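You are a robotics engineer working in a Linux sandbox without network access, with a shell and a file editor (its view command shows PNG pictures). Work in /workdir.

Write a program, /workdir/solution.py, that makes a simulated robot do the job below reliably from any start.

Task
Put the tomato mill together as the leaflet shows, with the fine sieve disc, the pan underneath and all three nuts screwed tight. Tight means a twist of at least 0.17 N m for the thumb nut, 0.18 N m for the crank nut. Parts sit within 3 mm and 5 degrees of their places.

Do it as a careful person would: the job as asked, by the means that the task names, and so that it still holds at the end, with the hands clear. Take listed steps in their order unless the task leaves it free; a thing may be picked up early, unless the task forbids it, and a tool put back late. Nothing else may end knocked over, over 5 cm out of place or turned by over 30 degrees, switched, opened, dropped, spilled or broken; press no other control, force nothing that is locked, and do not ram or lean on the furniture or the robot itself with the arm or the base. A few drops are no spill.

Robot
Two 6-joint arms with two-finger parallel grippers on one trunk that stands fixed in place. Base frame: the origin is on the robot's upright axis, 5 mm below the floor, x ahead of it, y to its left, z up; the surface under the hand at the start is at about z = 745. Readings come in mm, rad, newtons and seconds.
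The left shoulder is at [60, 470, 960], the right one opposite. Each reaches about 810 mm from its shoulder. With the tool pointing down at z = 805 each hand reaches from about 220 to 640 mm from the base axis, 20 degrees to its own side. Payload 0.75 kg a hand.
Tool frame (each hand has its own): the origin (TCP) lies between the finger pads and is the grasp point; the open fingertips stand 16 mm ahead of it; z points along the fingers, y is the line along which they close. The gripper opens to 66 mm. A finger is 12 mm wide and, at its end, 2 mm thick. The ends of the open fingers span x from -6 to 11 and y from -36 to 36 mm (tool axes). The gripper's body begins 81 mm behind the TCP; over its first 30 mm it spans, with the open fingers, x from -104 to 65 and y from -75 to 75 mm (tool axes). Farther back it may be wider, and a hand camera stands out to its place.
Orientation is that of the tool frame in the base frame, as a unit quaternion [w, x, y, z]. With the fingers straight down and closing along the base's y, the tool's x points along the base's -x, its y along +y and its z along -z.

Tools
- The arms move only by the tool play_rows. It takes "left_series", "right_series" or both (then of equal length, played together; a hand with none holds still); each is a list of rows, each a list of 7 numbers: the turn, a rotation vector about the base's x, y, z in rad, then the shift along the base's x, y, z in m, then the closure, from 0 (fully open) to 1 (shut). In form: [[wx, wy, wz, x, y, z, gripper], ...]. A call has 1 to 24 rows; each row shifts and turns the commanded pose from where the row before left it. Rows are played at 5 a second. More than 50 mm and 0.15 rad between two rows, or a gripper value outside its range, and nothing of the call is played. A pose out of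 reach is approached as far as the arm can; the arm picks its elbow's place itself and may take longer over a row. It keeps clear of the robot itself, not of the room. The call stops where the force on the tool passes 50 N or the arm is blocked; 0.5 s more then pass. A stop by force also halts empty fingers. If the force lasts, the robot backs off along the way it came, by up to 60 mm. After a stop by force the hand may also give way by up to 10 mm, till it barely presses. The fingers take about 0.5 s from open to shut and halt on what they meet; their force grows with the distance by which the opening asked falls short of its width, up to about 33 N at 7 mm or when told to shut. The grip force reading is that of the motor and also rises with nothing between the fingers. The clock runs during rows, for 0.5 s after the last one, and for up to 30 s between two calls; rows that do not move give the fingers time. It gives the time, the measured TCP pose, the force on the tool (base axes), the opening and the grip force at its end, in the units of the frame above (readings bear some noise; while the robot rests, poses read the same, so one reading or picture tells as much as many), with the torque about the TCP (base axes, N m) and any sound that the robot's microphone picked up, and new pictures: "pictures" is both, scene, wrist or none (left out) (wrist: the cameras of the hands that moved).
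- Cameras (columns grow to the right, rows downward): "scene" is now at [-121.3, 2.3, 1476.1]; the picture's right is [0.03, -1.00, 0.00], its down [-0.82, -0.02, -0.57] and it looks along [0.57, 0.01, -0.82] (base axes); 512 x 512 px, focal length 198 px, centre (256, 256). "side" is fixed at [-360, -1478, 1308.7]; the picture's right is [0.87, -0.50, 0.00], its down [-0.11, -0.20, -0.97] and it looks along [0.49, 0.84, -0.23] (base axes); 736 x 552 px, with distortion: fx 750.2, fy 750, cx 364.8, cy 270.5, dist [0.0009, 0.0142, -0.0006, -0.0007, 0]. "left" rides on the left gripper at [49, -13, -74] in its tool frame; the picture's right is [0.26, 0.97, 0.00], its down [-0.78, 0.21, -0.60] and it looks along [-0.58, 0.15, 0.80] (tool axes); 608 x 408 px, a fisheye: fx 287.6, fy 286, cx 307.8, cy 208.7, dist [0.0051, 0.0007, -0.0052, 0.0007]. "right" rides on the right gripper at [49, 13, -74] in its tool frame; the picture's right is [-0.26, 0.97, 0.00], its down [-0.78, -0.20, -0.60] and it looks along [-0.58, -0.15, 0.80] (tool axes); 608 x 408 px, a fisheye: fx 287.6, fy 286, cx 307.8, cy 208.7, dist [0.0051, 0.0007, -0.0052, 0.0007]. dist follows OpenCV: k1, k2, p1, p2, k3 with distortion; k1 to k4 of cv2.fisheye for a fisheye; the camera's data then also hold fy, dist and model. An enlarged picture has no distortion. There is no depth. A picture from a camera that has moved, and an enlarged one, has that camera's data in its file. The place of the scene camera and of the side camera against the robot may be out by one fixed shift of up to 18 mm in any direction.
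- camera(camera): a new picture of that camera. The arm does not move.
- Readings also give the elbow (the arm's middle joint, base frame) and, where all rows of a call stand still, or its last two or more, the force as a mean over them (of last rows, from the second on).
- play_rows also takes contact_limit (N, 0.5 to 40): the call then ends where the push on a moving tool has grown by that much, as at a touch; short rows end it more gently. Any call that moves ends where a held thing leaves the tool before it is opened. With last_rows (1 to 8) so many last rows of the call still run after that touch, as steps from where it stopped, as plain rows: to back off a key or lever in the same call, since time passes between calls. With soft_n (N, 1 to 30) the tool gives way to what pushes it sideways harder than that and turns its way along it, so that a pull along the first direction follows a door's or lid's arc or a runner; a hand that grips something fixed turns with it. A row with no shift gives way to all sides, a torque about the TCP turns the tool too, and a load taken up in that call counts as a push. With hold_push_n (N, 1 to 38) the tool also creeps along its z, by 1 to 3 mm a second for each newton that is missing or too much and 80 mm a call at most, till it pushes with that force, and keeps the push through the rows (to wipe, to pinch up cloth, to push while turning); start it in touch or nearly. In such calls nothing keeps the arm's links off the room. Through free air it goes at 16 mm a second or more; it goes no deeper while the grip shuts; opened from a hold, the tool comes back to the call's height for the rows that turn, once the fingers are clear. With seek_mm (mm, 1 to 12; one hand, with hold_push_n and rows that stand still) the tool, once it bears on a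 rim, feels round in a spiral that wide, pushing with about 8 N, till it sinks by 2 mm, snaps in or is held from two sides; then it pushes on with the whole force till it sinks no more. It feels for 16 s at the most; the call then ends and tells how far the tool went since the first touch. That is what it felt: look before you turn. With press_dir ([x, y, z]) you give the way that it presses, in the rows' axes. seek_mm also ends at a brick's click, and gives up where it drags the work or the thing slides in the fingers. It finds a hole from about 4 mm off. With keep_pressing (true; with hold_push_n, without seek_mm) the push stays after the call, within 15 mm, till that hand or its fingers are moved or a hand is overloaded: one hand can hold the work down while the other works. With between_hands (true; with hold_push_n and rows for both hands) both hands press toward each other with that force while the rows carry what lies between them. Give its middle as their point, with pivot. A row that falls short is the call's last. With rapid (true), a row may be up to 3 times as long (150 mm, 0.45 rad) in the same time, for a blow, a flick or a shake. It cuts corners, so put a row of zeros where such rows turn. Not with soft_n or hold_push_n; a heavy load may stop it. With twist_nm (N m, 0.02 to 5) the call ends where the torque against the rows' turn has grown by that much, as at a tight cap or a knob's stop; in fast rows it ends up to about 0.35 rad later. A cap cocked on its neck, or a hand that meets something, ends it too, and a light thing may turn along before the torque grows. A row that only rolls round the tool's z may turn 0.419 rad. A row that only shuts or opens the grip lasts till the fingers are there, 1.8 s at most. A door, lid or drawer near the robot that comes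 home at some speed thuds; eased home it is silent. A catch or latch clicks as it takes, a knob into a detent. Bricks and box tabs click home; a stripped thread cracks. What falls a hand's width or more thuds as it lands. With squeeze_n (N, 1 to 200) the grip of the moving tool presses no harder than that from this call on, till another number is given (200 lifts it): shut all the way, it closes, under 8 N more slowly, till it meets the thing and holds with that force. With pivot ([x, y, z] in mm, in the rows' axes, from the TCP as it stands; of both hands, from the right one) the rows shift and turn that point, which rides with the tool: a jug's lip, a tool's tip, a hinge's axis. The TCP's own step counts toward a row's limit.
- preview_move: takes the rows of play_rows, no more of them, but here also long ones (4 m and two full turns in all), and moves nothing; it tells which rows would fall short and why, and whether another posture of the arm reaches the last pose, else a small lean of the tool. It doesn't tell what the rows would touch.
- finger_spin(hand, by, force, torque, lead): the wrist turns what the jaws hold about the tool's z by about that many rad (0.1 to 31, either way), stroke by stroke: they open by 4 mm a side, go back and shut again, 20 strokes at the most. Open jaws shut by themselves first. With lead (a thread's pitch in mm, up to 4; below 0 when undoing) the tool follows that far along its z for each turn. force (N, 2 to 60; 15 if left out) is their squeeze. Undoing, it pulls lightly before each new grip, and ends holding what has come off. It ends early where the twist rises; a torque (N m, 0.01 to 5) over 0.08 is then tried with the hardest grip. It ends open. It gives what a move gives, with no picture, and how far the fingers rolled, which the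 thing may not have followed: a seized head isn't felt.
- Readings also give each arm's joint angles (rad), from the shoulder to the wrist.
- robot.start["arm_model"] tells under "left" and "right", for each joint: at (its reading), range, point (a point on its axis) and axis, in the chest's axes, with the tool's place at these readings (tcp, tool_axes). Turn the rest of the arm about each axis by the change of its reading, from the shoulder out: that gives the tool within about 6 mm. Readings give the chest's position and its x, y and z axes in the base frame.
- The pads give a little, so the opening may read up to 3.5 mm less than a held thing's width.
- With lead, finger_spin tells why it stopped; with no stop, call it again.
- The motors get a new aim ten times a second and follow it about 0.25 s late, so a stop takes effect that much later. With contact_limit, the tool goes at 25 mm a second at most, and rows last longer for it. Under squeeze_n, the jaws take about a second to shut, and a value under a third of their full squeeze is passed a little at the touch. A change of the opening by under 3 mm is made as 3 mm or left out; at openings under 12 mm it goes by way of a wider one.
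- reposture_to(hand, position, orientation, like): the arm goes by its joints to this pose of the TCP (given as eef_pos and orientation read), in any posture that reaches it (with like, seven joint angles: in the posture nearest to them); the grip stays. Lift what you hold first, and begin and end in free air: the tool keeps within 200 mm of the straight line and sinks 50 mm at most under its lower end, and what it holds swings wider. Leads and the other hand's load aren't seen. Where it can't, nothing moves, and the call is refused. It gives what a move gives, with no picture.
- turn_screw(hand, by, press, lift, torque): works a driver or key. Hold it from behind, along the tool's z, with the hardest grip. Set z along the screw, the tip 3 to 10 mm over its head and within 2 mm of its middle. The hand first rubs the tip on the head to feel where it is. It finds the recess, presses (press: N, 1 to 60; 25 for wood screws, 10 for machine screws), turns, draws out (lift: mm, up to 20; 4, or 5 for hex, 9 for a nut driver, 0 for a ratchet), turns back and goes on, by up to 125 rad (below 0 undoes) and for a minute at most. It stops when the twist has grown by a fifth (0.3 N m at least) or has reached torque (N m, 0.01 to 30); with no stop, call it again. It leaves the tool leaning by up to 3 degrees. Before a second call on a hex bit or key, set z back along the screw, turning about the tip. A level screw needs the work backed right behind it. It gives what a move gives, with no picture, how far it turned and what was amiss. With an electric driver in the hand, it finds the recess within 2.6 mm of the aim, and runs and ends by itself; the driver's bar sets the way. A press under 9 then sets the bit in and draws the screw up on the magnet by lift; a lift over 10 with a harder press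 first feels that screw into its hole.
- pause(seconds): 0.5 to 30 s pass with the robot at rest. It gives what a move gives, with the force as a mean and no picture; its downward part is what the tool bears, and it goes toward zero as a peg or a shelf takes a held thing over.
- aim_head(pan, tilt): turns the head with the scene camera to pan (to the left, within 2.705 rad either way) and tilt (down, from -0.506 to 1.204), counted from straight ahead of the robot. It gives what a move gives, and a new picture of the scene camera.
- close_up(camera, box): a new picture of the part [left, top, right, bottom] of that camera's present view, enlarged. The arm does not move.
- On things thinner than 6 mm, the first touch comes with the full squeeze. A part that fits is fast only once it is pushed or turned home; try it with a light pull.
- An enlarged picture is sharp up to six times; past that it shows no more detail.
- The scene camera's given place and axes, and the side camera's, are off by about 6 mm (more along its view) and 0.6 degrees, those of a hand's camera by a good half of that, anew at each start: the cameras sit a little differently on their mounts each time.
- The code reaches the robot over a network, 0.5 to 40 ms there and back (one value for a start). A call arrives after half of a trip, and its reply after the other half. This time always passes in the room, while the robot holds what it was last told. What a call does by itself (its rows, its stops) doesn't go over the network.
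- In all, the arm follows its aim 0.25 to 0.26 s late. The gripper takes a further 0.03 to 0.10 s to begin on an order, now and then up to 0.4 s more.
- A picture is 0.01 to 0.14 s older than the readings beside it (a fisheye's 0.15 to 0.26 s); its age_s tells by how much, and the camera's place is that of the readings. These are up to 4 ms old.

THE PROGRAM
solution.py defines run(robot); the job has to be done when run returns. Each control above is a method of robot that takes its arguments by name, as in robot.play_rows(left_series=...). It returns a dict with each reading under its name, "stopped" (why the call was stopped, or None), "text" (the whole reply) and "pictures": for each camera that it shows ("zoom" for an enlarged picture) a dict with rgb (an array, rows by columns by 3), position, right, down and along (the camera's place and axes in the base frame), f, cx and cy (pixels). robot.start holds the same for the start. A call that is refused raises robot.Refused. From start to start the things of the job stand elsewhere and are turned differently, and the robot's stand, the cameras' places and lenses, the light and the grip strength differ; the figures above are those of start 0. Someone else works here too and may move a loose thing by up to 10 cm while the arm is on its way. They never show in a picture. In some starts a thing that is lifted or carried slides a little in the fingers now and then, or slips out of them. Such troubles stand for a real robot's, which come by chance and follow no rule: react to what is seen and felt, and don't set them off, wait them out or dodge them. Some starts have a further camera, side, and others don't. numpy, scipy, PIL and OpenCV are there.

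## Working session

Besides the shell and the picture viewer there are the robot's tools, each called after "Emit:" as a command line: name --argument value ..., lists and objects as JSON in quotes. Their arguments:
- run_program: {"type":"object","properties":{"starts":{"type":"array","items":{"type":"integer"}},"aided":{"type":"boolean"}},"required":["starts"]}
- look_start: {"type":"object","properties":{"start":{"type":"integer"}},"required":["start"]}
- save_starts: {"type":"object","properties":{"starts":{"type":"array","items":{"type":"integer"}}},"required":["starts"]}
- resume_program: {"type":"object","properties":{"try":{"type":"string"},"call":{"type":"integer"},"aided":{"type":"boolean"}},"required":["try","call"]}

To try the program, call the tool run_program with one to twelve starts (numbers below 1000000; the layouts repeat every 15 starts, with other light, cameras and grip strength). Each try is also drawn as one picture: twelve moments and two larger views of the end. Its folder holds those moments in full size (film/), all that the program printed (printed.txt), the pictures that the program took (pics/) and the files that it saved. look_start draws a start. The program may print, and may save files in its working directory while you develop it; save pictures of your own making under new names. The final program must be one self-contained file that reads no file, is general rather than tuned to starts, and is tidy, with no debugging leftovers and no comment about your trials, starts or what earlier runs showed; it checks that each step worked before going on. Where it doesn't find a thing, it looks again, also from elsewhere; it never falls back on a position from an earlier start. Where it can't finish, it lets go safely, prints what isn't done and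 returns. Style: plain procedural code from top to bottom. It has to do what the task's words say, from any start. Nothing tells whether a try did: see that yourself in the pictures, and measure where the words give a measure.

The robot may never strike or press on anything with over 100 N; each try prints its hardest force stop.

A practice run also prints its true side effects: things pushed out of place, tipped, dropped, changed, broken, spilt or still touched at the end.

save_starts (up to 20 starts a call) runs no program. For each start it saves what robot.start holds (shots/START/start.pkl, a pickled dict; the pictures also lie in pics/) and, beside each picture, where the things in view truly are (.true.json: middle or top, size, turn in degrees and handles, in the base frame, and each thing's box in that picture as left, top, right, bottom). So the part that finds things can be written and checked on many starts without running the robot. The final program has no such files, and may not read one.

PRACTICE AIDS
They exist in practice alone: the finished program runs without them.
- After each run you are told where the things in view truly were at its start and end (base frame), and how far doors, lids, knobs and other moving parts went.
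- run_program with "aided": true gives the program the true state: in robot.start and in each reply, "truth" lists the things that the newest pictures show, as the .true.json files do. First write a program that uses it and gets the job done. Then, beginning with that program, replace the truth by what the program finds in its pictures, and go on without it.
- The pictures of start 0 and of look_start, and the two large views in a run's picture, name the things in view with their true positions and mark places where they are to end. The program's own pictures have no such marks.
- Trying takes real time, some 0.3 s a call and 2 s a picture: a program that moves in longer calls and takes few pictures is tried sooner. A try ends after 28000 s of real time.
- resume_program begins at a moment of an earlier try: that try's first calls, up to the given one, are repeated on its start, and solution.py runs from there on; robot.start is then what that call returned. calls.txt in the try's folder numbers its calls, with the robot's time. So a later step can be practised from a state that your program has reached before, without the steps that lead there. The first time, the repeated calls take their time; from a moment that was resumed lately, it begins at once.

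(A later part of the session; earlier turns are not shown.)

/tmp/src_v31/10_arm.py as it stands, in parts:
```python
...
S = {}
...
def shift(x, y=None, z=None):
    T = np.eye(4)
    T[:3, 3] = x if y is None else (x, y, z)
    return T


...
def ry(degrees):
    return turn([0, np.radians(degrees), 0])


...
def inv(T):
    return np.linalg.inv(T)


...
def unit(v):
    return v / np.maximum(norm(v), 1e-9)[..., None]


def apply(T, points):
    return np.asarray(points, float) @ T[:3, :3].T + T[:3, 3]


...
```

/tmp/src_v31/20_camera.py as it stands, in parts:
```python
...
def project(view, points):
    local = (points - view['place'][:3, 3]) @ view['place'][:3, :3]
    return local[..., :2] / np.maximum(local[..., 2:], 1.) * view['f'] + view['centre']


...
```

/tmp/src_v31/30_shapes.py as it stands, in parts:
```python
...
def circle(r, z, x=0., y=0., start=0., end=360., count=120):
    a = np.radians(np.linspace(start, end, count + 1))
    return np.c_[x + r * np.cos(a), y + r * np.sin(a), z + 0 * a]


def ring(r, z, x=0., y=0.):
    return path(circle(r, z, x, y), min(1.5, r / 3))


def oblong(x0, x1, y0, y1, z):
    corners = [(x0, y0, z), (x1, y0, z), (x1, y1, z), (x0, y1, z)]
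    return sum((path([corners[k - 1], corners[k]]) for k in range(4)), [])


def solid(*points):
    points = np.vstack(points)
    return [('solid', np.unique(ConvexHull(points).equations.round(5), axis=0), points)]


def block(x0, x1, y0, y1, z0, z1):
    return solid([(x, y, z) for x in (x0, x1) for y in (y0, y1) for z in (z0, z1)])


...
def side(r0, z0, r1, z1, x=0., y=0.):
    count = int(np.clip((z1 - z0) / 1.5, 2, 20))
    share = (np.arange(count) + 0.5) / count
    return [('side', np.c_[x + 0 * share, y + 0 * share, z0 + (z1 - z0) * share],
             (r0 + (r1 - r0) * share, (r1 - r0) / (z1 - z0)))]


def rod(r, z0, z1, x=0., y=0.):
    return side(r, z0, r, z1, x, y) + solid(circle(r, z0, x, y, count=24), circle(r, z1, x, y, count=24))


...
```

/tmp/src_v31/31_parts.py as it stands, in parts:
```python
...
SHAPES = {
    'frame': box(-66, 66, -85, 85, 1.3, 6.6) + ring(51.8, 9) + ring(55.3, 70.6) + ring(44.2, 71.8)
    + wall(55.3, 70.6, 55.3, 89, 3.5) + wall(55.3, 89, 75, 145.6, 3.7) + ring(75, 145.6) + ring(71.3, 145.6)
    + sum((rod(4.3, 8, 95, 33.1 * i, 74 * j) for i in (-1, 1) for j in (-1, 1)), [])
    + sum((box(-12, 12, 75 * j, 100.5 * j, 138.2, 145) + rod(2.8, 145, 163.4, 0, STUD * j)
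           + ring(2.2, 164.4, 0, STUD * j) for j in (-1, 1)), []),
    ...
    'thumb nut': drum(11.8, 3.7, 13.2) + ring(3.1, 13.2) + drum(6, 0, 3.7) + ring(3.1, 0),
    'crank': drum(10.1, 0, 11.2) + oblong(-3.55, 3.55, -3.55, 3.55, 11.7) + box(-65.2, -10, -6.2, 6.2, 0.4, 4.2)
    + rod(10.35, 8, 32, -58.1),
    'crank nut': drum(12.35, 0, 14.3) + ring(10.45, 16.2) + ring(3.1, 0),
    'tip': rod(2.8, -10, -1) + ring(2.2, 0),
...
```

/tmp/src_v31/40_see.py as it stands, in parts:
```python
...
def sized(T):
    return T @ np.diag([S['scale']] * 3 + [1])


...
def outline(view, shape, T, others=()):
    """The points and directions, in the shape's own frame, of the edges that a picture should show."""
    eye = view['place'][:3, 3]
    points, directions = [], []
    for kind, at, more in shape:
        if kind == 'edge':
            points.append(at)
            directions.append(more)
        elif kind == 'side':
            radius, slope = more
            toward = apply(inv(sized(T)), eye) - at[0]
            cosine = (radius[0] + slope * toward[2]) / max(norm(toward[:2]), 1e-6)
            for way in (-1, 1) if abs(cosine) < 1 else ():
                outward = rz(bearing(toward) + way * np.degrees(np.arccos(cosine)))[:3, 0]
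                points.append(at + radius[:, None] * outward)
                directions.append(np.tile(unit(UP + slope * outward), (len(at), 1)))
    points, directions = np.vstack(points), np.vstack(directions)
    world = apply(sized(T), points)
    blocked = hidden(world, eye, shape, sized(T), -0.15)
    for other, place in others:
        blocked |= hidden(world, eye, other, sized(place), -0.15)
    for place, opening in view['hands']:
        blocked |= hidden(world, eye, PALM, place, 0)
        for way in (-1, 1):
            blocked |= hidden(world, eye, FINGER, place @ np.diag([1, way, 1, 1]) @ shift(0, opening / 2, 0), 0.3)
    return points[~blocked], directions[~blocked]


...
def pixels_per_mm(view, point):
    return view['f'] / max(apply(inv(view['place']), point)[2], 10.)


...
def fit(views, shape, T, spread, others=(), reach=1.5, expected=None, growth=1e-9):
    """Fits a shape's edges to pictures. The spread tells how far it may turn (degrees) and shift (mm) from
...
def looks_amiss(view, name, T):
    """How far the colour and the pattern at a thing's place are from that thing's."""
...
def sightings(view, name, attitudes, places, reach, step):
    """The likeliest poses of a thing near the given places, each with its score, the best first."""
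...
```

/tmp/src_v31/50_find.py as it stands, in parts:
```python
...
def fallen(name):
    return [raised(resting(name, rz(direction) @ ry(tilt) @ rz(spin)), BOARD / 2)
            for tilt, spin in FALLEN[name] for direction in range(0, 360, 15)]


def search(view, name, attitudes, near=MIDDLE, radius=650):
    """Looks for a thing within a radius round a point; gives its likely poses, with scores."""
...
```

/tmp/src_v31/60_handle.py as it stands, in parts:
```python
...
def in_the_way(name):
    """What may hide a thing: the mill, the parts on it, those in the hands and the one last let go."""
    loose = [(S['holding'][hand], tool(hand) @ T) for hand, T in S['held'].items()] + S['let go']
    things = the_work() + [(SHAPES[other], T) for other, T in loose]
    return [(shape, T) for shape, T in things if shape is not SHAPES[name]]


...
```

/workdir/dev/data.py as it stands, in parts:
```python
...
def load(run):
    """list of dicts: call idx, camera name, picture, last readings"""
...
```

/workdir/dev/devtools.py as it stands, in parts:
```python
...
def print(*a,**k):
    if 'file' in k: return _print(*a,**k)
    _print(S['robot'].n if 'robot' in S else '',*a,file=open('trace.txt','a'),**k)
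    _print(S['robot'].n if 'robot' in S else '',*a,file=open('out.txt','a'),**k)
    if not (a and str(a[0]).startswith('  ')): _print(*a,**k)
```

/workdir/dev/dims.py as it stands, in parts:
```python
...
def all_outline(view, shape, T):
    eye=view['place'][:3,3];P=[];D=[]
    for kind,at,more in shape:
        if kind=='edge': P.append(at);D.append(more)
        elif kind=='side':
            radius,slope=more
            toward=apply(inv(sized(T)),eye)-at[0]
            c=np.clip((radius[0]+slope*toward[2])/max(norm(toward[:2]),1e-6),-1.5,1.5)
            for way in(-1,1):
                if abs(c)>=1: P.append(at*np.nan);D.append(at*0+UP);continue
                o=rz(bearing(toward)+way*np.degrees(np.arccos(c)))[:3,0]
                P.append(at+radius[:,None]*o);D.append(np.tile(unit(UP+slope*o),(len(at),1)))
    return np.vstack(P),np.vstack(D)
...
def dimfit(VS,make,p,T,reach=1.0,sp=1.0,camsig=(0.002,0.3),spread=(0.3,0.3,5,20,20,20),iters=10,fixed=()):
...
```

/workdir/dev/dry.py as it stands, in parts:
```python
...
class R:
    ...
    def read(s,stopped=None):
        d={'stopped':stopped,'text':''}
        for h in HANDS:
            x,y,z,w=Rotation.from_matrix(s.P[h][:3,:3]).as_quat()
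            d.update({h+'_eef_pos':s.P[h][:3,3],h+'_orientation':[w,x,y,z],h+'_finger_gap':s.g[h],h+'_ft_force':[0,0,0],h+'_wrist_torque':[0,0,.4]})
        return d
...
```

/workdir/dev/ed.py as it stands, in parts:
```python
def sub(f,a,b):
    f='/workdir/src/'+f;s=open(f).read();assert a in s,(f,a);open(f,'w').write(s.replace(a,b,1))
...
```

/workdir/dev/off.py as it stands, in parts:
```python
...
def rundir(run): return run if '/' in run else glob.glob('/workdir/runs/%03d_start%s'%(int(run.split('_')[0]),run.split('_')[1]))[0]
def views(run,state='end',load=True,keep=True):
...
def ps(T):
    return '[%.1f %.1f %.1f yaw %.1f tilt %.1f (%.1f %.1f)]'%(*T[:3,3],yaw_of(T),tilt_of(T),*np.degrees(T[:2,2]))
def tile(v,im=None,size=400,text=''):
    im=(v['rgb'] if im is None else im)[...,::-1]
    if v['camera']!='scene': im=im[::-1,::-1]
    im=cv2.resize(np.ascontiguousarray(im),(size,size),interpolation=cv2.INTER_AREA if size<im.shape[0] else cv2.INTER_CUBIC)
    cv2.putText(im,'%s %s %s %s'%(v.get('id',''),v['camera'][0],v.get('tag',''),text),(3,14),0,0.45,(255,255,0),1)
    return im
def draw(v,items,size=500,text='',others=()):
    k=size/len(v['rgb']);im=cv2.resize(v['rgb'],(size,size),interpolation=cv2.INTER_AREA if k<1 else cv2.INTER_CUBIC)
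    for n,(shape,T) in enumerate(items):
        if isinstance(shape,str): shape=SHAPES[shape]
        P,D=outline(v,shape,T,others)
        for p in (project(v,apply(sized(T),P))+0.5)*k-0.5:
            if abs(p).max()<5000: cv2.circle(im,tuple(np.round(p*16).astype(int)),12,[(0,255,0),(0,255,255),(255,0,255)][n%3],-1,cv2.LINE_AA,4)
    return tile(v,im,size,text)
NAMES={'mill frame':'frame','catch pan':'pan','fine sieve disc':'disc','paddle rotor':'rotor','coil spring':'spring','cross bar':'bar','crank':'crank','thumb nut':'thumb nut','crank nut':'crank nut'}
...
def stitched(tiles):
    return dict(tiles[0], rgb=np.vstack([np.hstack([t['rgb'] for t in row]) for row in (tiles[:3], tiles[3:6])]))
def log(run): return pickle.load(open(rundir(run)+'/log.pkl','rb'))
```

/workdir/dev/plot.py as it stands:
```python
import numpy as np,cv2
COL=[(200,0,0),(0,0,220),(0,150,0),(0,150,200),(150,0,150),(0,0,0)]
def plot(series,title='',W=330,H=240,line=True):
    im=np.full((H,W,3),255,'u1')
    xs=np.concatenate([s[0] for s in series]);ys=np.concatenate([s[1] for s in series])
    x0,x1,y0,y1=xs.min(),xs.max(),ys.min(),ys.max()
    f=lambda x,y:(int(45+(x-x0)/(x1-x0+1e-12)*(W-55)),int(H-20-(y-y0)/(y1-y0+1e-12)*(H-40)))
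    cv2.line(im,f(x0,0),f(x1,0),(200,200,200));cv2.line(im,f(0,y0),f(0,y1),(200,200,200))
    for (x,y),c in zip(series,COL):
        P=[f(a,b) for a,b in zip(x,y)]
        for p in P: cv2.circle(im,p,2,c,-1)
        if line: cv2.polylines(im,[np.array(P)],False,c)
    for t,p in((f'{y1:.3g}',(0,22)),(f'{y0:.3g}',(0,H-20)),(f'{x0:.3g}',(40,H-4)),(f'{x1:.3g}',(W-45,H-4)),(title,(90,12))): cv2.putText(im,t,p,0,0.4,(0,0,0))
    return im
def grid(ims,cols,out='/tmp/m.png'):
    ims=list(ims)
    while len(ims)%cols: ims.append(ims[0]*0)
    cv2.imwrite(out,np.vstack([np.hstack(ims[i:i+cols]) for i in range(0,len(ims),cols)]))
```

View /tmp/m.png

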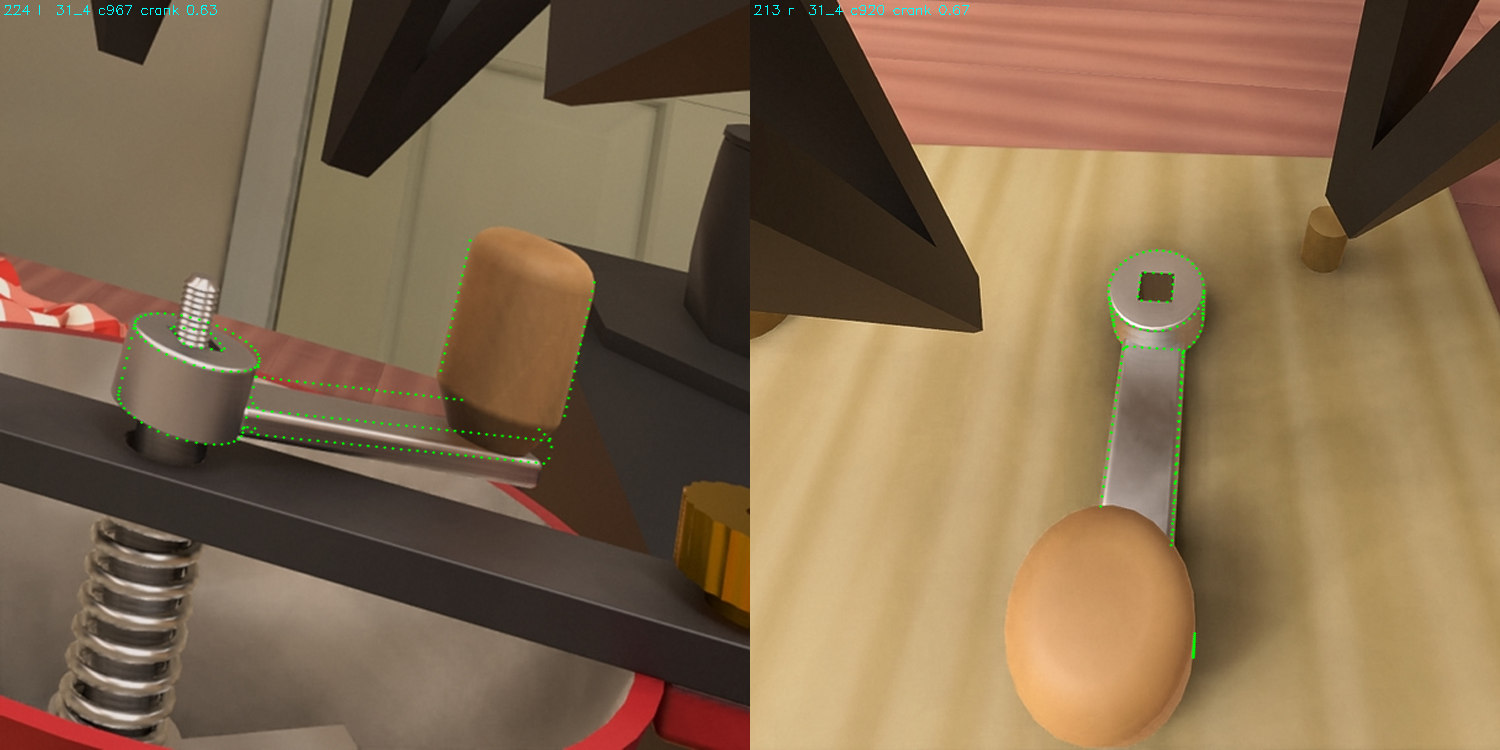

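```bash
cd /workdir && cat > /tmp/e.py <<'E'
exec(open('/workdir/dev/ed.py').read())
sub('30_shapes.py','''def solid(*points):''','''def rounded(edges, radius):
    """Rounded edges, given by their middle lines, and the solid that they enclose."""
    ball = radius * unit(np.array([v for v in itertools.product((-1, 0, 1), repeat=3) if any(v)], float))
    spots = np.vstack([at[np.linspace(0, len(at) - 1, 16).astype(int)] for _, at, _ in edges])
    return ([('bead', at, (along, way * radius)) for _, at, along in edges for way in (-1, 1)]
            + solid(*(spots[:, None] + ball)))


def solid(*points):''')
sub('40_see.py','''        elif kind == 'side':
            radius, slope = more''','''        elif kind == 'bead':
            along, radius = more
            points.append(at + radius * unit(np.cross(along, apply(inv(sized(T)), eye) - at)))
            directions.append(along)
        elif kind == 'side':
            radius, slope = more''')
E
python3 /tmp/e.py
sed -i "s/        elif kind=='side':/        elif kind=='bead': P.append(at+more[1]*unit(np.cross(more[0],apply(inv(sized(T)),eye)-at)));D.append(more[0])\n        elif kind=='side':/" dev/dims.py
cat > /tmp/a.py <<'E'
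exec(open('/workdir/dev/off.py').read());exec(open('/workdir/dev/dims.py').read())
def bead(edges,radius): return [('bead', at, (along, way * radius)) for _, at, along in edges for way in (-1, 1)]
def lathe(x,*profile): return solid(*[circle(r,z,x,count=24) for r,z in profile])
def make(R,H,sq,L,w,z0,z1,K,r,k0,k1,f,rb):
    e=1.
    return (rod(R,e,H-e)+bead(ring(R-e,H-e)+ring(R-e,e),e)+lathe(0,(R-e,0),(R-.3,.3),(R,e),(R,H-e),(R-.3,H-.3),(R-e,H))+oblong(-sq,sq,-sq,sq,H)
      +bead(oblong(L+e,-9,-w+e,w-e,z0+e)+oblong(L+e,-9,-w+e,w-e,z1-e),e)+solid([(L+d,y*(w-d),z) for y in(-1,1) for d,z in((.6,z0),(0,z0+.6),(0,z1-.6),(.6,z1))],[(0,y*(w-d),z) for y in(-1,1) for d,z in((.6,z0),(0,z0+.6),(0,z1-.6),(.6,z1))])
      +side(r,k0,r,k1-f,K)+bead(ring(r-f,k1-f,K),f)+bead(ring(r-2,k0,K),2)+lathe(K,(rb,z1),(r-.3,k0-1),(r,k0),(r,k1-f),(r-.134*f,k1-f/2),(r-f/2,k1-.134*f),(r-f,k1)))
p=dict(R=10.1,H=11.7,sq=3.55,L=-65.5,w=6.4,z0=0,z1=4.5,K=-58.1,r=10.35,k0=10,k1=35,f=3.5,rb=7)
ims=[]
for r,ids in (('31_1',(236,237)),('31_2',(236,237)),('31_11',(239,240)),('31_11',(247,248)),('31_7',(230,231)),('31_4',(212,213))):
    V=views(r,load=False);VS=[V[i] for i in ids]
    for v in VS: v['rgb']=cv2.imread(v['file'])[...,::-1].copy()
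    T=[N for n,T,N,f in VS[-1]['fits'] if n=='crank'][-1]
    q,T,VS,sh=dimfit(VS,make,p,T,1.2,0.7,spread=(1,1,5,20,20,20),fixed=('rb','z0'))
    if len(ims)<6: ims+=[draw(v,[(sh,T)],530) for v in VS]
grid(ims,3)
E
python3 /tmp/a.py
```

```text
R=10.20(0.1) H=11.66(0.1) sq=3.63(0.1) L=-65.41(0.7) w=6.06(0.1) z0=-0.00(0.0) z1=4.45(0.1) K=-57.43(0.2) r=10.39(0.1) k0=10.86(0.4) k1=36.92(0.2) f=3.22(0.5) rb=7.00(0.0) [291.7 -50.2 903.8 yaw 29.7 tilt 3.2 (-3.2 0.0)] [0.86 0.82]
  cam effect [array([-0.9, -0.2,  0.9]), array([ 0.1, -0.1, -0.2])]
R=10.03(0.1) H=11.79(0.1) sq=3.57(0.1) L=-65.42(0.7) w=6.06(0.1) z0=-0.00(0.0) z1=4.36(0.1) K=-58.32(0.2) r=10.39(0.1) k0=10.12(0.4) k1=36.74(0.2) f=3.29(0.5) rb=7.00(0.0) [289.5 -56.0 892.5 yaw 40.4 tilt 2.8 (-2.7 -0.8)] [0.79 0.84]
  cam effect [array([ 0.4, -0.1,  0.5]), array([-0.1, -0. , -0.1])]
R=10.14(0.1) H=11.76(0.1) sq=3.47(0.1) L=-65.50(0.7) w=6.06(0.1) z0=0.00(0.0) z1=4.03(0.1) K=-58.71(0.2) r=10.47(0.1) k0=10.05(0.4) k1=36.05(0.2) f=3.46(0.5) rb=7.00(0.0) [289.0 -52.6 901.4 yaw 30.3 tilt 2.1 (-1.9 -0.8)] [0.66 0.87]
  cam effect [array([ 0.2, -0. ,  0.3]), array([-0.1,  0. , -0. ])]
R=10.04(0.1) H=11.37(0.3) sq=3.57(0.1) L=-64.52(0.5) w=5.91(0.1) z0=0.00(0.0) z1=3.58(0.5) K=-58.54(0.2) r=10.43(0.1) k0=8.72(0.3) k1=34.09(0.3) f=3.79(0.5) rb=7.00(0.0) [288.6 -52.9 902.5 yaw -105.1 tilt 1.2 (0.8 0.9)] [0.73 0.82]
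  cam effect [array([-0. , -0.1,  0.1]), array([-0.1,  0.1, -0. ])]
R=10.40(0.1) H=12.11(0.3) sq=3.57(0.1) L=-65.60(0.4) w=6.11(0.1) z0=-0.00(0.0) z1=4.54(0.3) K=-57.56(0.4) r=10.56(0.1) k0=10.25(0.4) k1=35.71(0.5) f=3.20(0.6) rb=7.00(0.0) [667.2 -121.8 745.9 yaw 9.3 tilt 1.0 (1.0 0.0)] [0.75 0.65]
  cam effect [array([-0. , -0.1,  0.1]), array([ 0. ,  0. , -0.1])]
R=10.12(0.1) H=11.07(0.5) sq=3.57(0.1) L=-65.50(0.7) w=6.33(0.1) z0=0.00(0.0) z1=3.78(0.4) K=-58.05(0.4) r=10.51(0.1) k0=9.85(0.6) k1=35.12(0.6) f=3.44(0.6) rb=7.00(0.0) [615.3 -231.0 750.0 yaw -0.7 tilt 1.0 (0.2 1.0)] [0.81 0.79]
  cam effect [array([-0.2,  0. , -0.1]), array([ 0.1, -0.1,  0.1])]
```

View /tmp/m.png

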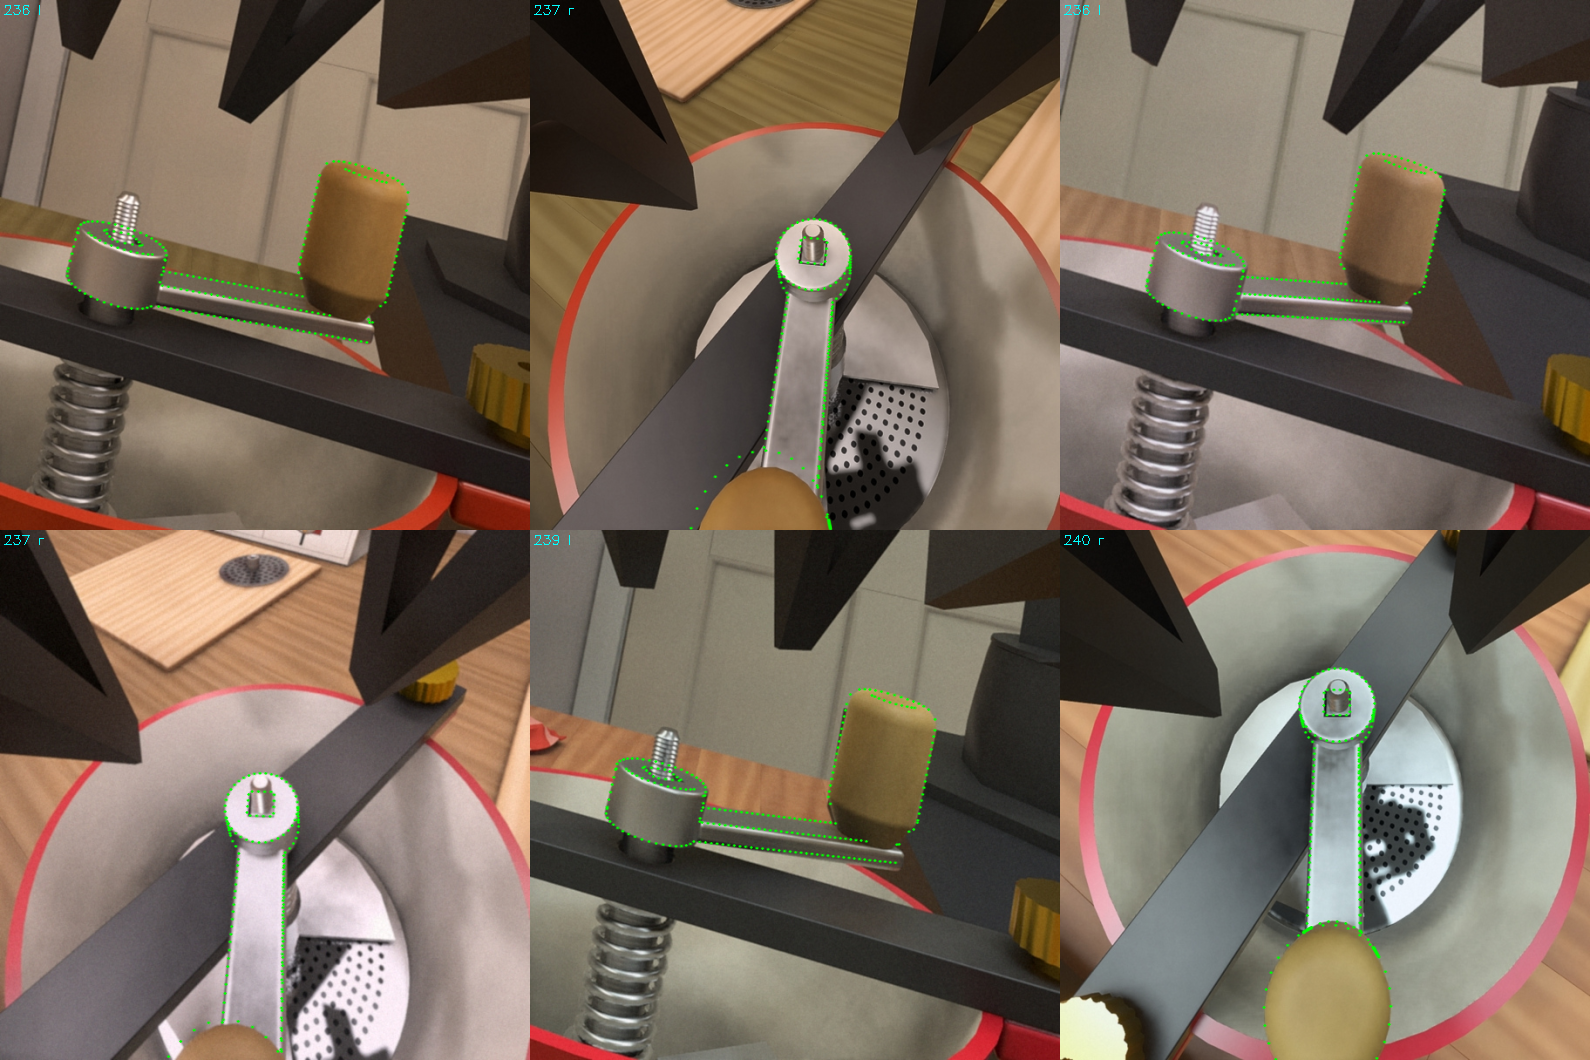

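```bash
cd /workdir && cat > /tmp/e.py <<'E'
exec(open('/workdir/dev/ed.py').read())
sub('30_shapes.py','''    points = np.vstack(points)
    return [('solid', np.unique(ConvexHull(points).equations.round(5), axis=0), points)]''','''    hull = ConvexHull(np.vstack(points))
    return [('solid', np.unique(hull.equations.round(5), axis=0), hull.points[hull.vertices])]''')
block('31_parts.py',"    'crank': drum","    'crank nut'",'''    'crank': rod(10.1, 1, 10.7) + rounded(ring(9.1, 1) + ring(9.1, 10.7), 1) + oblong(-3.55, 3.55, -3.55, 3.55, 11.7)
    + rounded(oblong(-64.5, 0, -5.1, 5.1, 1) + oblong(-64.5, 0, -5.1, 5.1, 3.4), 1)
    + side(7.5, 5, 10.4, 11, -58) + rod(10.4, 11, 34, -58) + rounded(ring(7.1, 34, -58), 3.3),
''')
E
python3 /tmp/e.py
cat > /tmp/a.py <<'E'
exec(open('/workdir/dev/off.py').read());exec(open('/workdir/dev/dims.py').read())
def make(R,H,sq,L,w,z1,K,r,k0,k1,f,rb):
    return (rod(R,1,H-1)+rounded(ring(R-1,1)+ring(R-1,H-1),1)+oblong(-sq,sq,-sq,sq,H)+rounded(oblong(L,0,-w,w,1)+oblong(L,0,-w,w,z1),1)
      +side(rb,5,r,k0,K)+rod(r,k0,k1,K)+rounded(ring(r-f,k1,K),f))
p=dict(R=10.1,H=11.7,sq=3.55,L=-64.5,w=5.1,z1=3.6,K=-58,r=10.4,k0=11.5,k1=34.3,f=3.3,rb=7.5)
ims=[]
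for r,ids in (('31_1',(236,237)),('31_2',(236,237)),('31_11',(239,240)),('31_11',(247,248)),('31_7',(230,231)),('31_4',(212,213)),('31_7',(238,239)),('31_11',(235,236))):
    V=views(r,load=False);VS=[V[i] for i in ids]
    for v in VS: v['rgb']=cv2.imread(v['file'])[...,::-1].copy()
    T=[N for n,T,N,f in VS[-1]['fits'] if n=='crank'][-1]
    f,T=max((fit(VS,make(**p),T@ry(a),[2,2,2,2,2,2]) for a in(-6,-4,-2,0,2,4)),key=lambda x:x[0]);print(round(f,2))
    q,T,VS,sh=dimfit(VS,make,p,T,1.2,0.7,spread=(3,3,5,20,20,20))
    if r in('31_11','31_7'): ims+=[draw(v,[(sh,T)],400) for v in VS]
grid(ims[:8],4)
E
python3 /tmp/a.py | grep -v cam
```

```text
0.8
R=10.02(0.1) H=11.60(0.1) sq=3.73(0.1) L=-64.50(0.7) w=5.02(0.1) z1=3.43(0.1) K=-57.73(0.2) r=10.34(0.1) k0=11.42(0.5) k1=34.01(0.4) f=3.28(0.4) rb=6.92(0.3) [291.3 -50.9 904.6 yaw 29.4 tilt 4.0 (-3.9 0.8)] [0.81 0.78]
0.7
R=10.01(0.1) H=11.66(0.1) sq=3.55(0.1) L=-64.44(0.6) w=5.05(0.1) z1=3.45(0.1) K=-58.11(0.2) r=10.39(0.1) k0=11.49(0.5) k1=33.99(0.4) f=3.42(0.5) rb=7.03(0.3) [289.6 -56.2 892.6 yaw 40.3 tilt 3.5 (-3.4 -0.8)] [0.79 0.83]
0.79
R=10.16(0.1) H=11.57(0.1) sq=3.41(0.1) L=-64.50(0.7) w=5.11(0.1) z1=3.50(0.1) K=-58.56(0.2) r=10.40(0.1) k0=11.54(0.5) k1=34.20(0.4) f=3.54(0.5) rb=7.68(0.4) [289.2 -52.5 901.4 yaw 30.4 tilt 3.6 (-3.3 -1.5)] [0.72 0.88]
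0.77
R=10.08(0.1) H=11.79(0.2) sq=3.52(0.1) L=-63.75(0.5) w=4.99(0.1) z1=3.43(0.2) K=-58.31(0.2) r=10.41(0.1) k0=11.85(0.4) k1=34.35(0.4) f=3.84(0.5) rb=6.48(0.3) [288.6 -53.4 901.4 yaw -105.1 tilt 4.3 (1.0 4.2)] [0.88 0.8 ]
0.76
R=10.47(0.1) H=11.98(0.3) sq=3.58(0.1) L=-64.40(0.4) w=5.05(0.1) z1=4.08(0.3) K=-58.34(0.4) r=10.42(0.1) k0=11.89(0.4) k1=34.24(0.5) f=3.81(0.5) rb=6.61(0.2) [667.5 -122.0 745.9 yaw 8.7 tilt 0.3 (0.3 -0.1)] [0.78 0.81]
0.78
R=10.15(0.1) H=12.52(0.4) sq=3.57(0.1) L=-64.50(0.7) w=5.13(0.1) z1=2.73(0.4) K=-58.22(0.4) r=10.50(0.1) k0=11.50(0.7) k1=33.69(0.5) f=3.26(0.7) rb=7.50(0.7) [615.5 -231.2 748.1 yaw -0.5 tilt 1.6 (0.2 1.6)] [0.81 0.85]
0.78
R=10.66(0.2) H=11.49(0.2) sq=3.61(0.5) L=-64.50(0.7) w=5.82(0.2) z1=3.31(0.1) K=-57.62(0.2) r=10.35(0.1) k0=11.36(0.5) k1=34.50(0.5) f=3.72(0.5) rb=7.06(0.3) [284.0 -43.1 927.5 yaw 25.4 tilt 0.7 (-0.4 0.6)] [0.91 0.84]
0.75
R=9.92(0.1) H=11.41(0.2) sq=3.57(0.1) L=-64.43(0.7) w=5.18(0.1) z1=3.39(0.1) K=-58.73(0.2) r=10.36(0.1) k0=11.51(0.5) k1=34.40(0.4) f=3.87(0.4) rb=6.89(0.3) [290.3 -50.6 931.8 yaw 32.9 tilt 0.2 (0.0 0.2)] [0.75 0.92]
```

View /tmp/m.png

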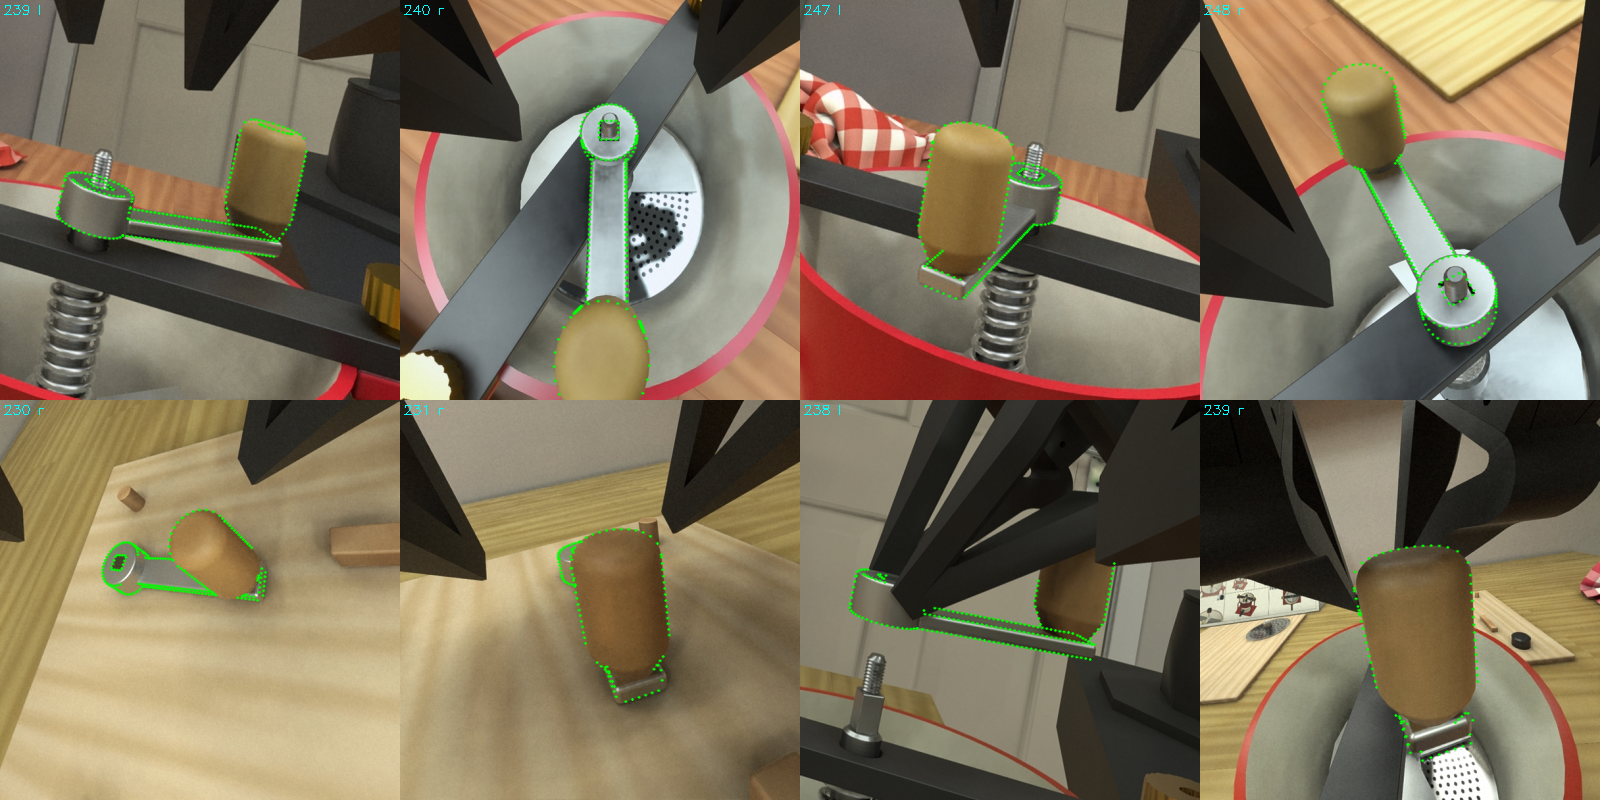

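```bash
cd /workdir && sed -i 's/+ side(7.5, 5, 10.4, 11, -58) + rod(10.4, 11, 34, -58) + rounded(ring(7.1, 34, -58), 3.3),/+ side(7, 5, 10.4, 11.5, -58.2) + rod(10.4, 11.5, 34, -58.2) + rounded(ring(6.8, 34.1, -58.2), 3.6),/' src/31_parts.py && cat > /tmp/a.py <<'E'
exec(open('/workdir/dev/off.py').read())
for r in ('31_1','31_2','31_7','31_11','31_12','31_13'):
    last={}
    for n,k,d in log(r):
        for t in d.get('truth') or []: last[t['name']]=t
    print(r,{n:t.get('tilt') for n,t in last.items() if n in NAMES})
print(last['crank'])
import re
for r in ('31_1','31_4','31_12'):
    V=views(r,load=False);out=[]
    states={pickle.load(open(f,'rb'))['call']:f for f in glob.glob(rundir(r)+'/state_*.pkl')}
    for l in open(rundir(r)+'/out.txt'):
        m=re.search(r'see frame \[(\d+), (\d+)\]',l)
        if m:
            VS=[V[int(i)] for i in m.groups()]
            S.update(pickle.load(open(states[max(c for c in states if c<=VS[0]['call'])],'rb')))
            for v in VS: v['rgb']=cv2.imread(v['file'])[...,::-1].copy()
            f,T=max([(f,N) for n,T,N,f in VS[-1]['fits'] if n=='frame'],key=lambda x:x[0])
            others=in_the_way('frame')
            R=[fit([v],SHAPES['frame'],T,[0.03,0.03,3,5,5,0.1],others,2) for v in VS]+[fit([VS[1]],SHAPES['frame'],T,[0.3,0.3,3,5,5,3],others,2)]
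            top=shift(0,0,140)
            print(r,S['done'],'%.2f'%f,*['| %.2f %s'%(g,(inv(T@top)@N@top)[:3,3].round(1)) for g,N in R])
E
python3 /tmp/a.py
```

```text
31_1 {'mill frame': 0, 'catch pan': 0, 'fine sieve disc': 0, 'paddle rotor': 1, 'coil spring': 1, 'cross bar': 0, 'crank': 1, 'thumb nut': 0, 'crank nut': 1}
31_2 {'mill frame': 0, 'catch pan': 0, 'fine sieve disc': 0, 'paddle rotor': 0, 'coil spring': 0, 'cross bar': 0, 'crank': 0, 'thumb nut': 0, 'crank nut': 0}
31_7 {'mill frame': 0, 'catch pan': 0, 'fine sieve disc': 0, 'paddle rotor': 2, 'coil spring': 2, 'cross bar': 0, 'crank': 2, 'thumb nut': 0, 'crank nut': 2}
31_11 {'mill frame': 0, 'catch pan': 0, 'fine sieve disc': 0, 'paddle rotor': 0, 'coil spring': 0, 'cross bar': 0, 'crank': 0, 'thumb nut': 0, 'crank nut': 0}
31_12 {'mill frame': 0, 'catch pan': 0, 'fine sieve disc': 0, 'paddle rotor': 1, 'coil spring': 1, 'cross bar': 0, 'crank': 1, 'thumb nut': 0, 'crank nut': 1}
31_13 {'mill frame': 0, 'catch pan': 0, 'fine sieve disc': 0, 'paddle rotor': 2, 'coil spring': 2, 'cross bar': 0, 'crank': 2, 'thumb nut': 0, 'crank nut': 2}
{'name': 'crank', 'centre': [295.0, -13.0, 928.0], 'size': [21.0, 81.0, 39.0], 'yaw': -177.0, 'tilt': 2, 'foot_top_z': [907.0, 949.0]}
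31_1 2 0.67 | 0.73 [-0.5 -0.   0.1] | 0.68 [ 0.2  0.7 -0.2] | 0.69 [ 0.3  0.5 -0.6]
31_1 3 0.71 | 0.70 [-0.4 -0.1  0.1] | 0.79 [ 0.2  0.4 -0.1] | 0.81 [ 0.1  0.3 -0.5]
31_1 3 0.73 | 0.73 [-0.4 -0.1  0.1] | 0.81 [ 0.1  0.7 -0.1] | 0.82 [ 0.1  0.5 -0.2]
31_1 4 0.71 | 0.74 [-0.4 -0.1  0.1] | 0.84 [-0.   0.5 -0.1] | 0.79 [-0.   0.4 -0.4]
31_1 4 0.72 | 0.76 [-0.3 -0.1  0.2] | 0.87 [-0.   0.4 -0.1] | 0.87 [-0.   0.2 -0.4]
31_1 5 0.76 | 0.76 [-0.4 -0.1  0.2] | 0.43 [-0.   0.2 -0.1] | 0.48 [-0.2  0.1 -0.7]
31_1 5 0.80 | 0.69 [-0.4 -0.   0.2] | 0.62 [ 0.2 -0.  -0.1] | 0.63 [ 0.2 -0.1 -0.2]
31_1 6 0.82 | 0.82 [-0.3 -0.   0.1] | 0.81 [0.  0.1 0. ] | 0.82 [-0.1  0.1  0. ]
31_1 6 0.71 | 0.77 [ 0.2 -0.1  0.1] | 0.64 [-0.3  0.3 -0. ] | 0.65 [-0.1  0.2 -0.2]
31_1 7 0.79 | 0.78 [-0.1 -0.2  0. ] | 0.93 [-0.1  0.8  0. ] | 0.95 [-0.1  0.7  0.2]
31_1 7 0.65 | 0.71 [-0.  -0.3  0.1] | 0.67 [ 0.1  0.2 -0.1] | 0.67 [ 0.1  0.1 -0.4]
31_1 8 0.69 | 0.75 [-0.3 -0.1  0.1] | 0.78 [0.1 0.9 0. ] | 0.81 [0.1 0.8 0.2]
31_1 8 0.65 | 0.73 [-0.3 -0.1  0.1] | 0.97 [0.  1.3 0.2] | 0.97 [0.  1.2 0.6]
31_1 9 0.72 | 0.76 [-0.2 -0.4  0. ] | 0.86 [ 0.1  0.6 -0. ] | 0.89 [ 0.1  0.6 -0.1]
31_1 9 0.73 | 0.74 [-0.1 -0.3  0. ] | 0.81 [ 0.1  0.4 -0. ] | 0.82 [ 0.1  0.3 -0.1]
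31_1 10 0.69 | 0.77 [-0.3 -0.4  0.1] | 0.70 [ 0.1  0.5 -0. ] | 0.71 [ 0.1  0.4 -0.1]
31_1 10 0.71 | 0.77 [ 0.3 -0.3  0.1] | 0.84 [-0.2  0.3 -0.1] | 0.83 [-0.1  0.3 -0.3]
31_4 2 0.72 | 0.75 [-0.2  0.2 -0.1] | 0.72 [ 0.  -0.2  0.2] | 0.71 [-0.1 -0.2  0.5]
31_4 3 0.76 | 0.73 [-0.   0.1 -0.1] | 0.81 [ 0.  -0.1  0.1] | 0.80 [ 0.1 -0.   0.3]
31_4 3 0.72 | 0.74 [-0.   0.2 -0.1] | 0.84 [ 0.1 -0.3  0.1] | 0.83 [ 0.1 -0.3  0.3]
31_4 4 0.73 | 0.74 [-0.1  0.1 -0. ] | 0.74 [ 0.2 -0.3  0.2] | 0.74 [ 0.3 -0.2  0.5]
31_4 4 0.72 | 0.75 [-0.2  0.1 -0. ] | 0.89 [ 0.1 -0.2  0.2] | 0.92 [ 0.1 -0.2  0.5]
31_4 5 0.70 | 0.74 [ 0.   0.1 -0.1] | 0.44 [ 0.3 -0.8  0.1] | 0.44 [ 0.3 -0.6  0.6]
31_4 5 0.75 | 0.70 [ 0.1  0.1 -0.1] | 0.58 [ 0.2 -0.4  0.2] | 0.59 [ 0.2 -0.3  0.7]
31_4 6 0.80 | 0.81 [-0.1  0.1 -0. ] | 0.79 [ 0.1 -0.5  0.1] | 0.78 [-0.  -0.7  0.7]
31_4 6 0.65 | 0.73 [-0.   0.1 -0.1] | 0.71 [-0.4 -0.9  0. ] | 0.73 [-0.5 -0.7  0.5]
31_4 7 0.80 | 0.80 [ 0.3  0.1 -0.1] | 0.89 [-0.1 -0.4  0.2] | 0.92 [-0.1 -0.3  0.8]
31_4 7 0.62 | 0.74 [0.2 0.6 0. ] | 0.84 [-0.4 -0.5  0.1] | 0.84 [-0.3 -0.3  0.5]
31_4 8 0.78 | 0.77 [ 0.   0.1 -0. ] | 0.76 [ 0.1 -0.3  0. ] | 0.78 [ 0.1 -0.3  0. ]
31_4 8 0.81 | 0.77 [ 0.1  0.1 -0. ] | 0.91 [ 0.  -0.2 -0. ] | 0.92 [ 0.  -0.2 -0. ]
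31_4 8 0.66 | 0.77 [-0. -0.  0.] | 0.20 [ 0.3 -1.  -0. ] | 0.21 [ 0.3 -1.5 -1. ]
31_4 8 0.65 | 0.78 [-0.1 -0.   0. ] | 0.28 [ 0.5 -0.9 -0. ] | 0.37 [ 0.3 -1.7 -2. ]
31_12 2 0.73 | 0.74 [-0.8  0.   0.1] | 0.92 [0.1 0.1 0. ] | 0.92 [0.1 0.2 0.1]
31_12 3 0.73 | 0.73 [-0.5 -0.   0.1] | 0.78 [ 0.1  0.3 -0. ] | 0.79 [ 0.   0.4 -0.1]
31_12 3 0.76 | 0.74 [-0.4  0.1  0.1] | 0.81 [ 0.1  0.1 -0. ] | 0.81 [ 0.   0.  -0.1]
31_12 4 0.74 | 0.76 [-0.4 -0.   0.1] | 0.78 [-0.   0.3 -0. ] | 0.77 [-0.   0.4 -0. ]
31_12 4 0.75 | 0.75 [-0.5  0.1  0.1] | 0.84 [ 0.   0.1 -0.1] | 0.85 [ 0.1  0.1 -0.2]
31_12 5 0.79 | 0.76 [-0.3 -0.1  0.1] | 0.46 [ 0.   0.1 -0.1] | 0.46 [ 0.   0.1 -0.3]
31_12 5 0.81 | 0.66 [-0.1 -0.1  0.1] | 0.60 [-0.   0.1 -0.1] | 0.60 [ 0.1  0.1 -0.4]
31_12 6 0.81 | 0.79 [-0.3  0.   0.1] | 0.83 [ 0.  -0.1  0.1] | 0.82 [-0.2 -0.2  0.8]
31_12 6 0.62 | 0.72 [-0.1 -0.2  0.1] | 0.74 [-0.4  1.2 -0. ] | 0.75 [-0.3  1.1 -0.3]
31_12 7 0.73 | 0.76 [-0.2 -0.1  0. ] | 0.89 [-0.   0.7 -0. ] | 0.88 [-0.1  0.7 -0.1]
31_12 7 0.48 | 0.64 [-0.4 -1.3  0.1] | 0.67 [-0.3  0.6 -0. ] | 0.68 [-0.   0.6  0. ]
31_12 8 0.80 | 0.78 [ 0.3  0.1 -0.1] | 0.85 [-0.1 -0.   0. ] | 0.85 [-0.1  0.   0.2]
31_12 8 0.77 | 0.77 [ 0.1  0.1 -0.1] | 0.95 [-0.1 -0.2  0.2] | 0.97 [-0.1 -0.3  0.8]
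31_12 9 0.76 | 0.79 [ 0.1  0.  -0.1] | 0.79 [-0. -0.  0.] | 0.78 [-0.  -0.   0.1]
31_12 9 0.78 | 0.75 [ 0.2  0.1 -0.1] | 0.71 [-0.  -0.1 -0. ] | 0.72 [ 0.  -0.1 -0.1]
31_12 10 0.77 | 0.80 [ 0.2  0.1 -0.1] | 0.75 [-0.  -0.1  0. ] | 0.73 [-0.1 -0.1  0.1]
31_12 10 0.67 | 0.71 [ 0.2 -0.3  0. ] | 0.85 [ 0.   0.6 -0.1] | 0.87 [ 0.   0.7 -0.5]
```

```bash
cd /workdir && cat > /tmp/a.py <<'E'
exec(open('/workdir/dev/off.py').read())
import time
V=views('30_5',load=False)
for v in V[10:16]: v['rgb']=cv2.imread(v['file'])[...,::-1].copy()
w=stitched(V[10:16]);pickle.dump((w,dict(S)),open('/tmp/w305.pkl','wb'))
print(ps(S['taken from']['right']),S['table'],pixels_per_mm(w,np.array([571,-256,780])))
t=time.time()
seen=sightings(w,'rotor',fallen('rotor'),[shift(571,-256,S['table'])],48,3)
print(time.time()-t)
c=project(w,np.array([571,-256,790.])).astype(int)
crop=dict(w,rgb=w['rgb'][c[1]-120:c[1]+120,c[0]-120:c[0]+120].copy(),centre=w['centre']-c+120);crop.pop('slopes')
ims=[tile(crop,size=480)]
for s,T in seen[:5]:
    print(round(s,2),ps(T),looks_amiss(w,'rotor',T));ims.append(draw(crop,[('rotor',T)],480))
grid(ims,3)
E
python3 /tmp/a.py
```

```text
[566.1 -281.6 752.5 yaw -10.7 tilt 0.2 (0.1 0.2)] 738.2682006680991 1.052377185890555
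5.1481099128723145
0.49 [519.9 -286.7 796.0 yaw -160.9 tilt 113.5 (50.0 -16.3)] 0.0
0.47 [567.9 -231.3 795.2 yaw 42.5 tilt 118.0 (42.1 -28.0)] 0.0
0.46 [547.8 -205.2 792.4 yaw 23.0 tilt 111.2 (36.5 -39.0)] 0.0
0.4 [595.5 -272.4 794.7 yaw -5.5 tilt 117.7 (29.9 -41.0)] 0.0
0.36 [565.9 -246.3 807.3 yaw 172.7 tilt 123.0 (46.5 -12.1)] 0.0
```

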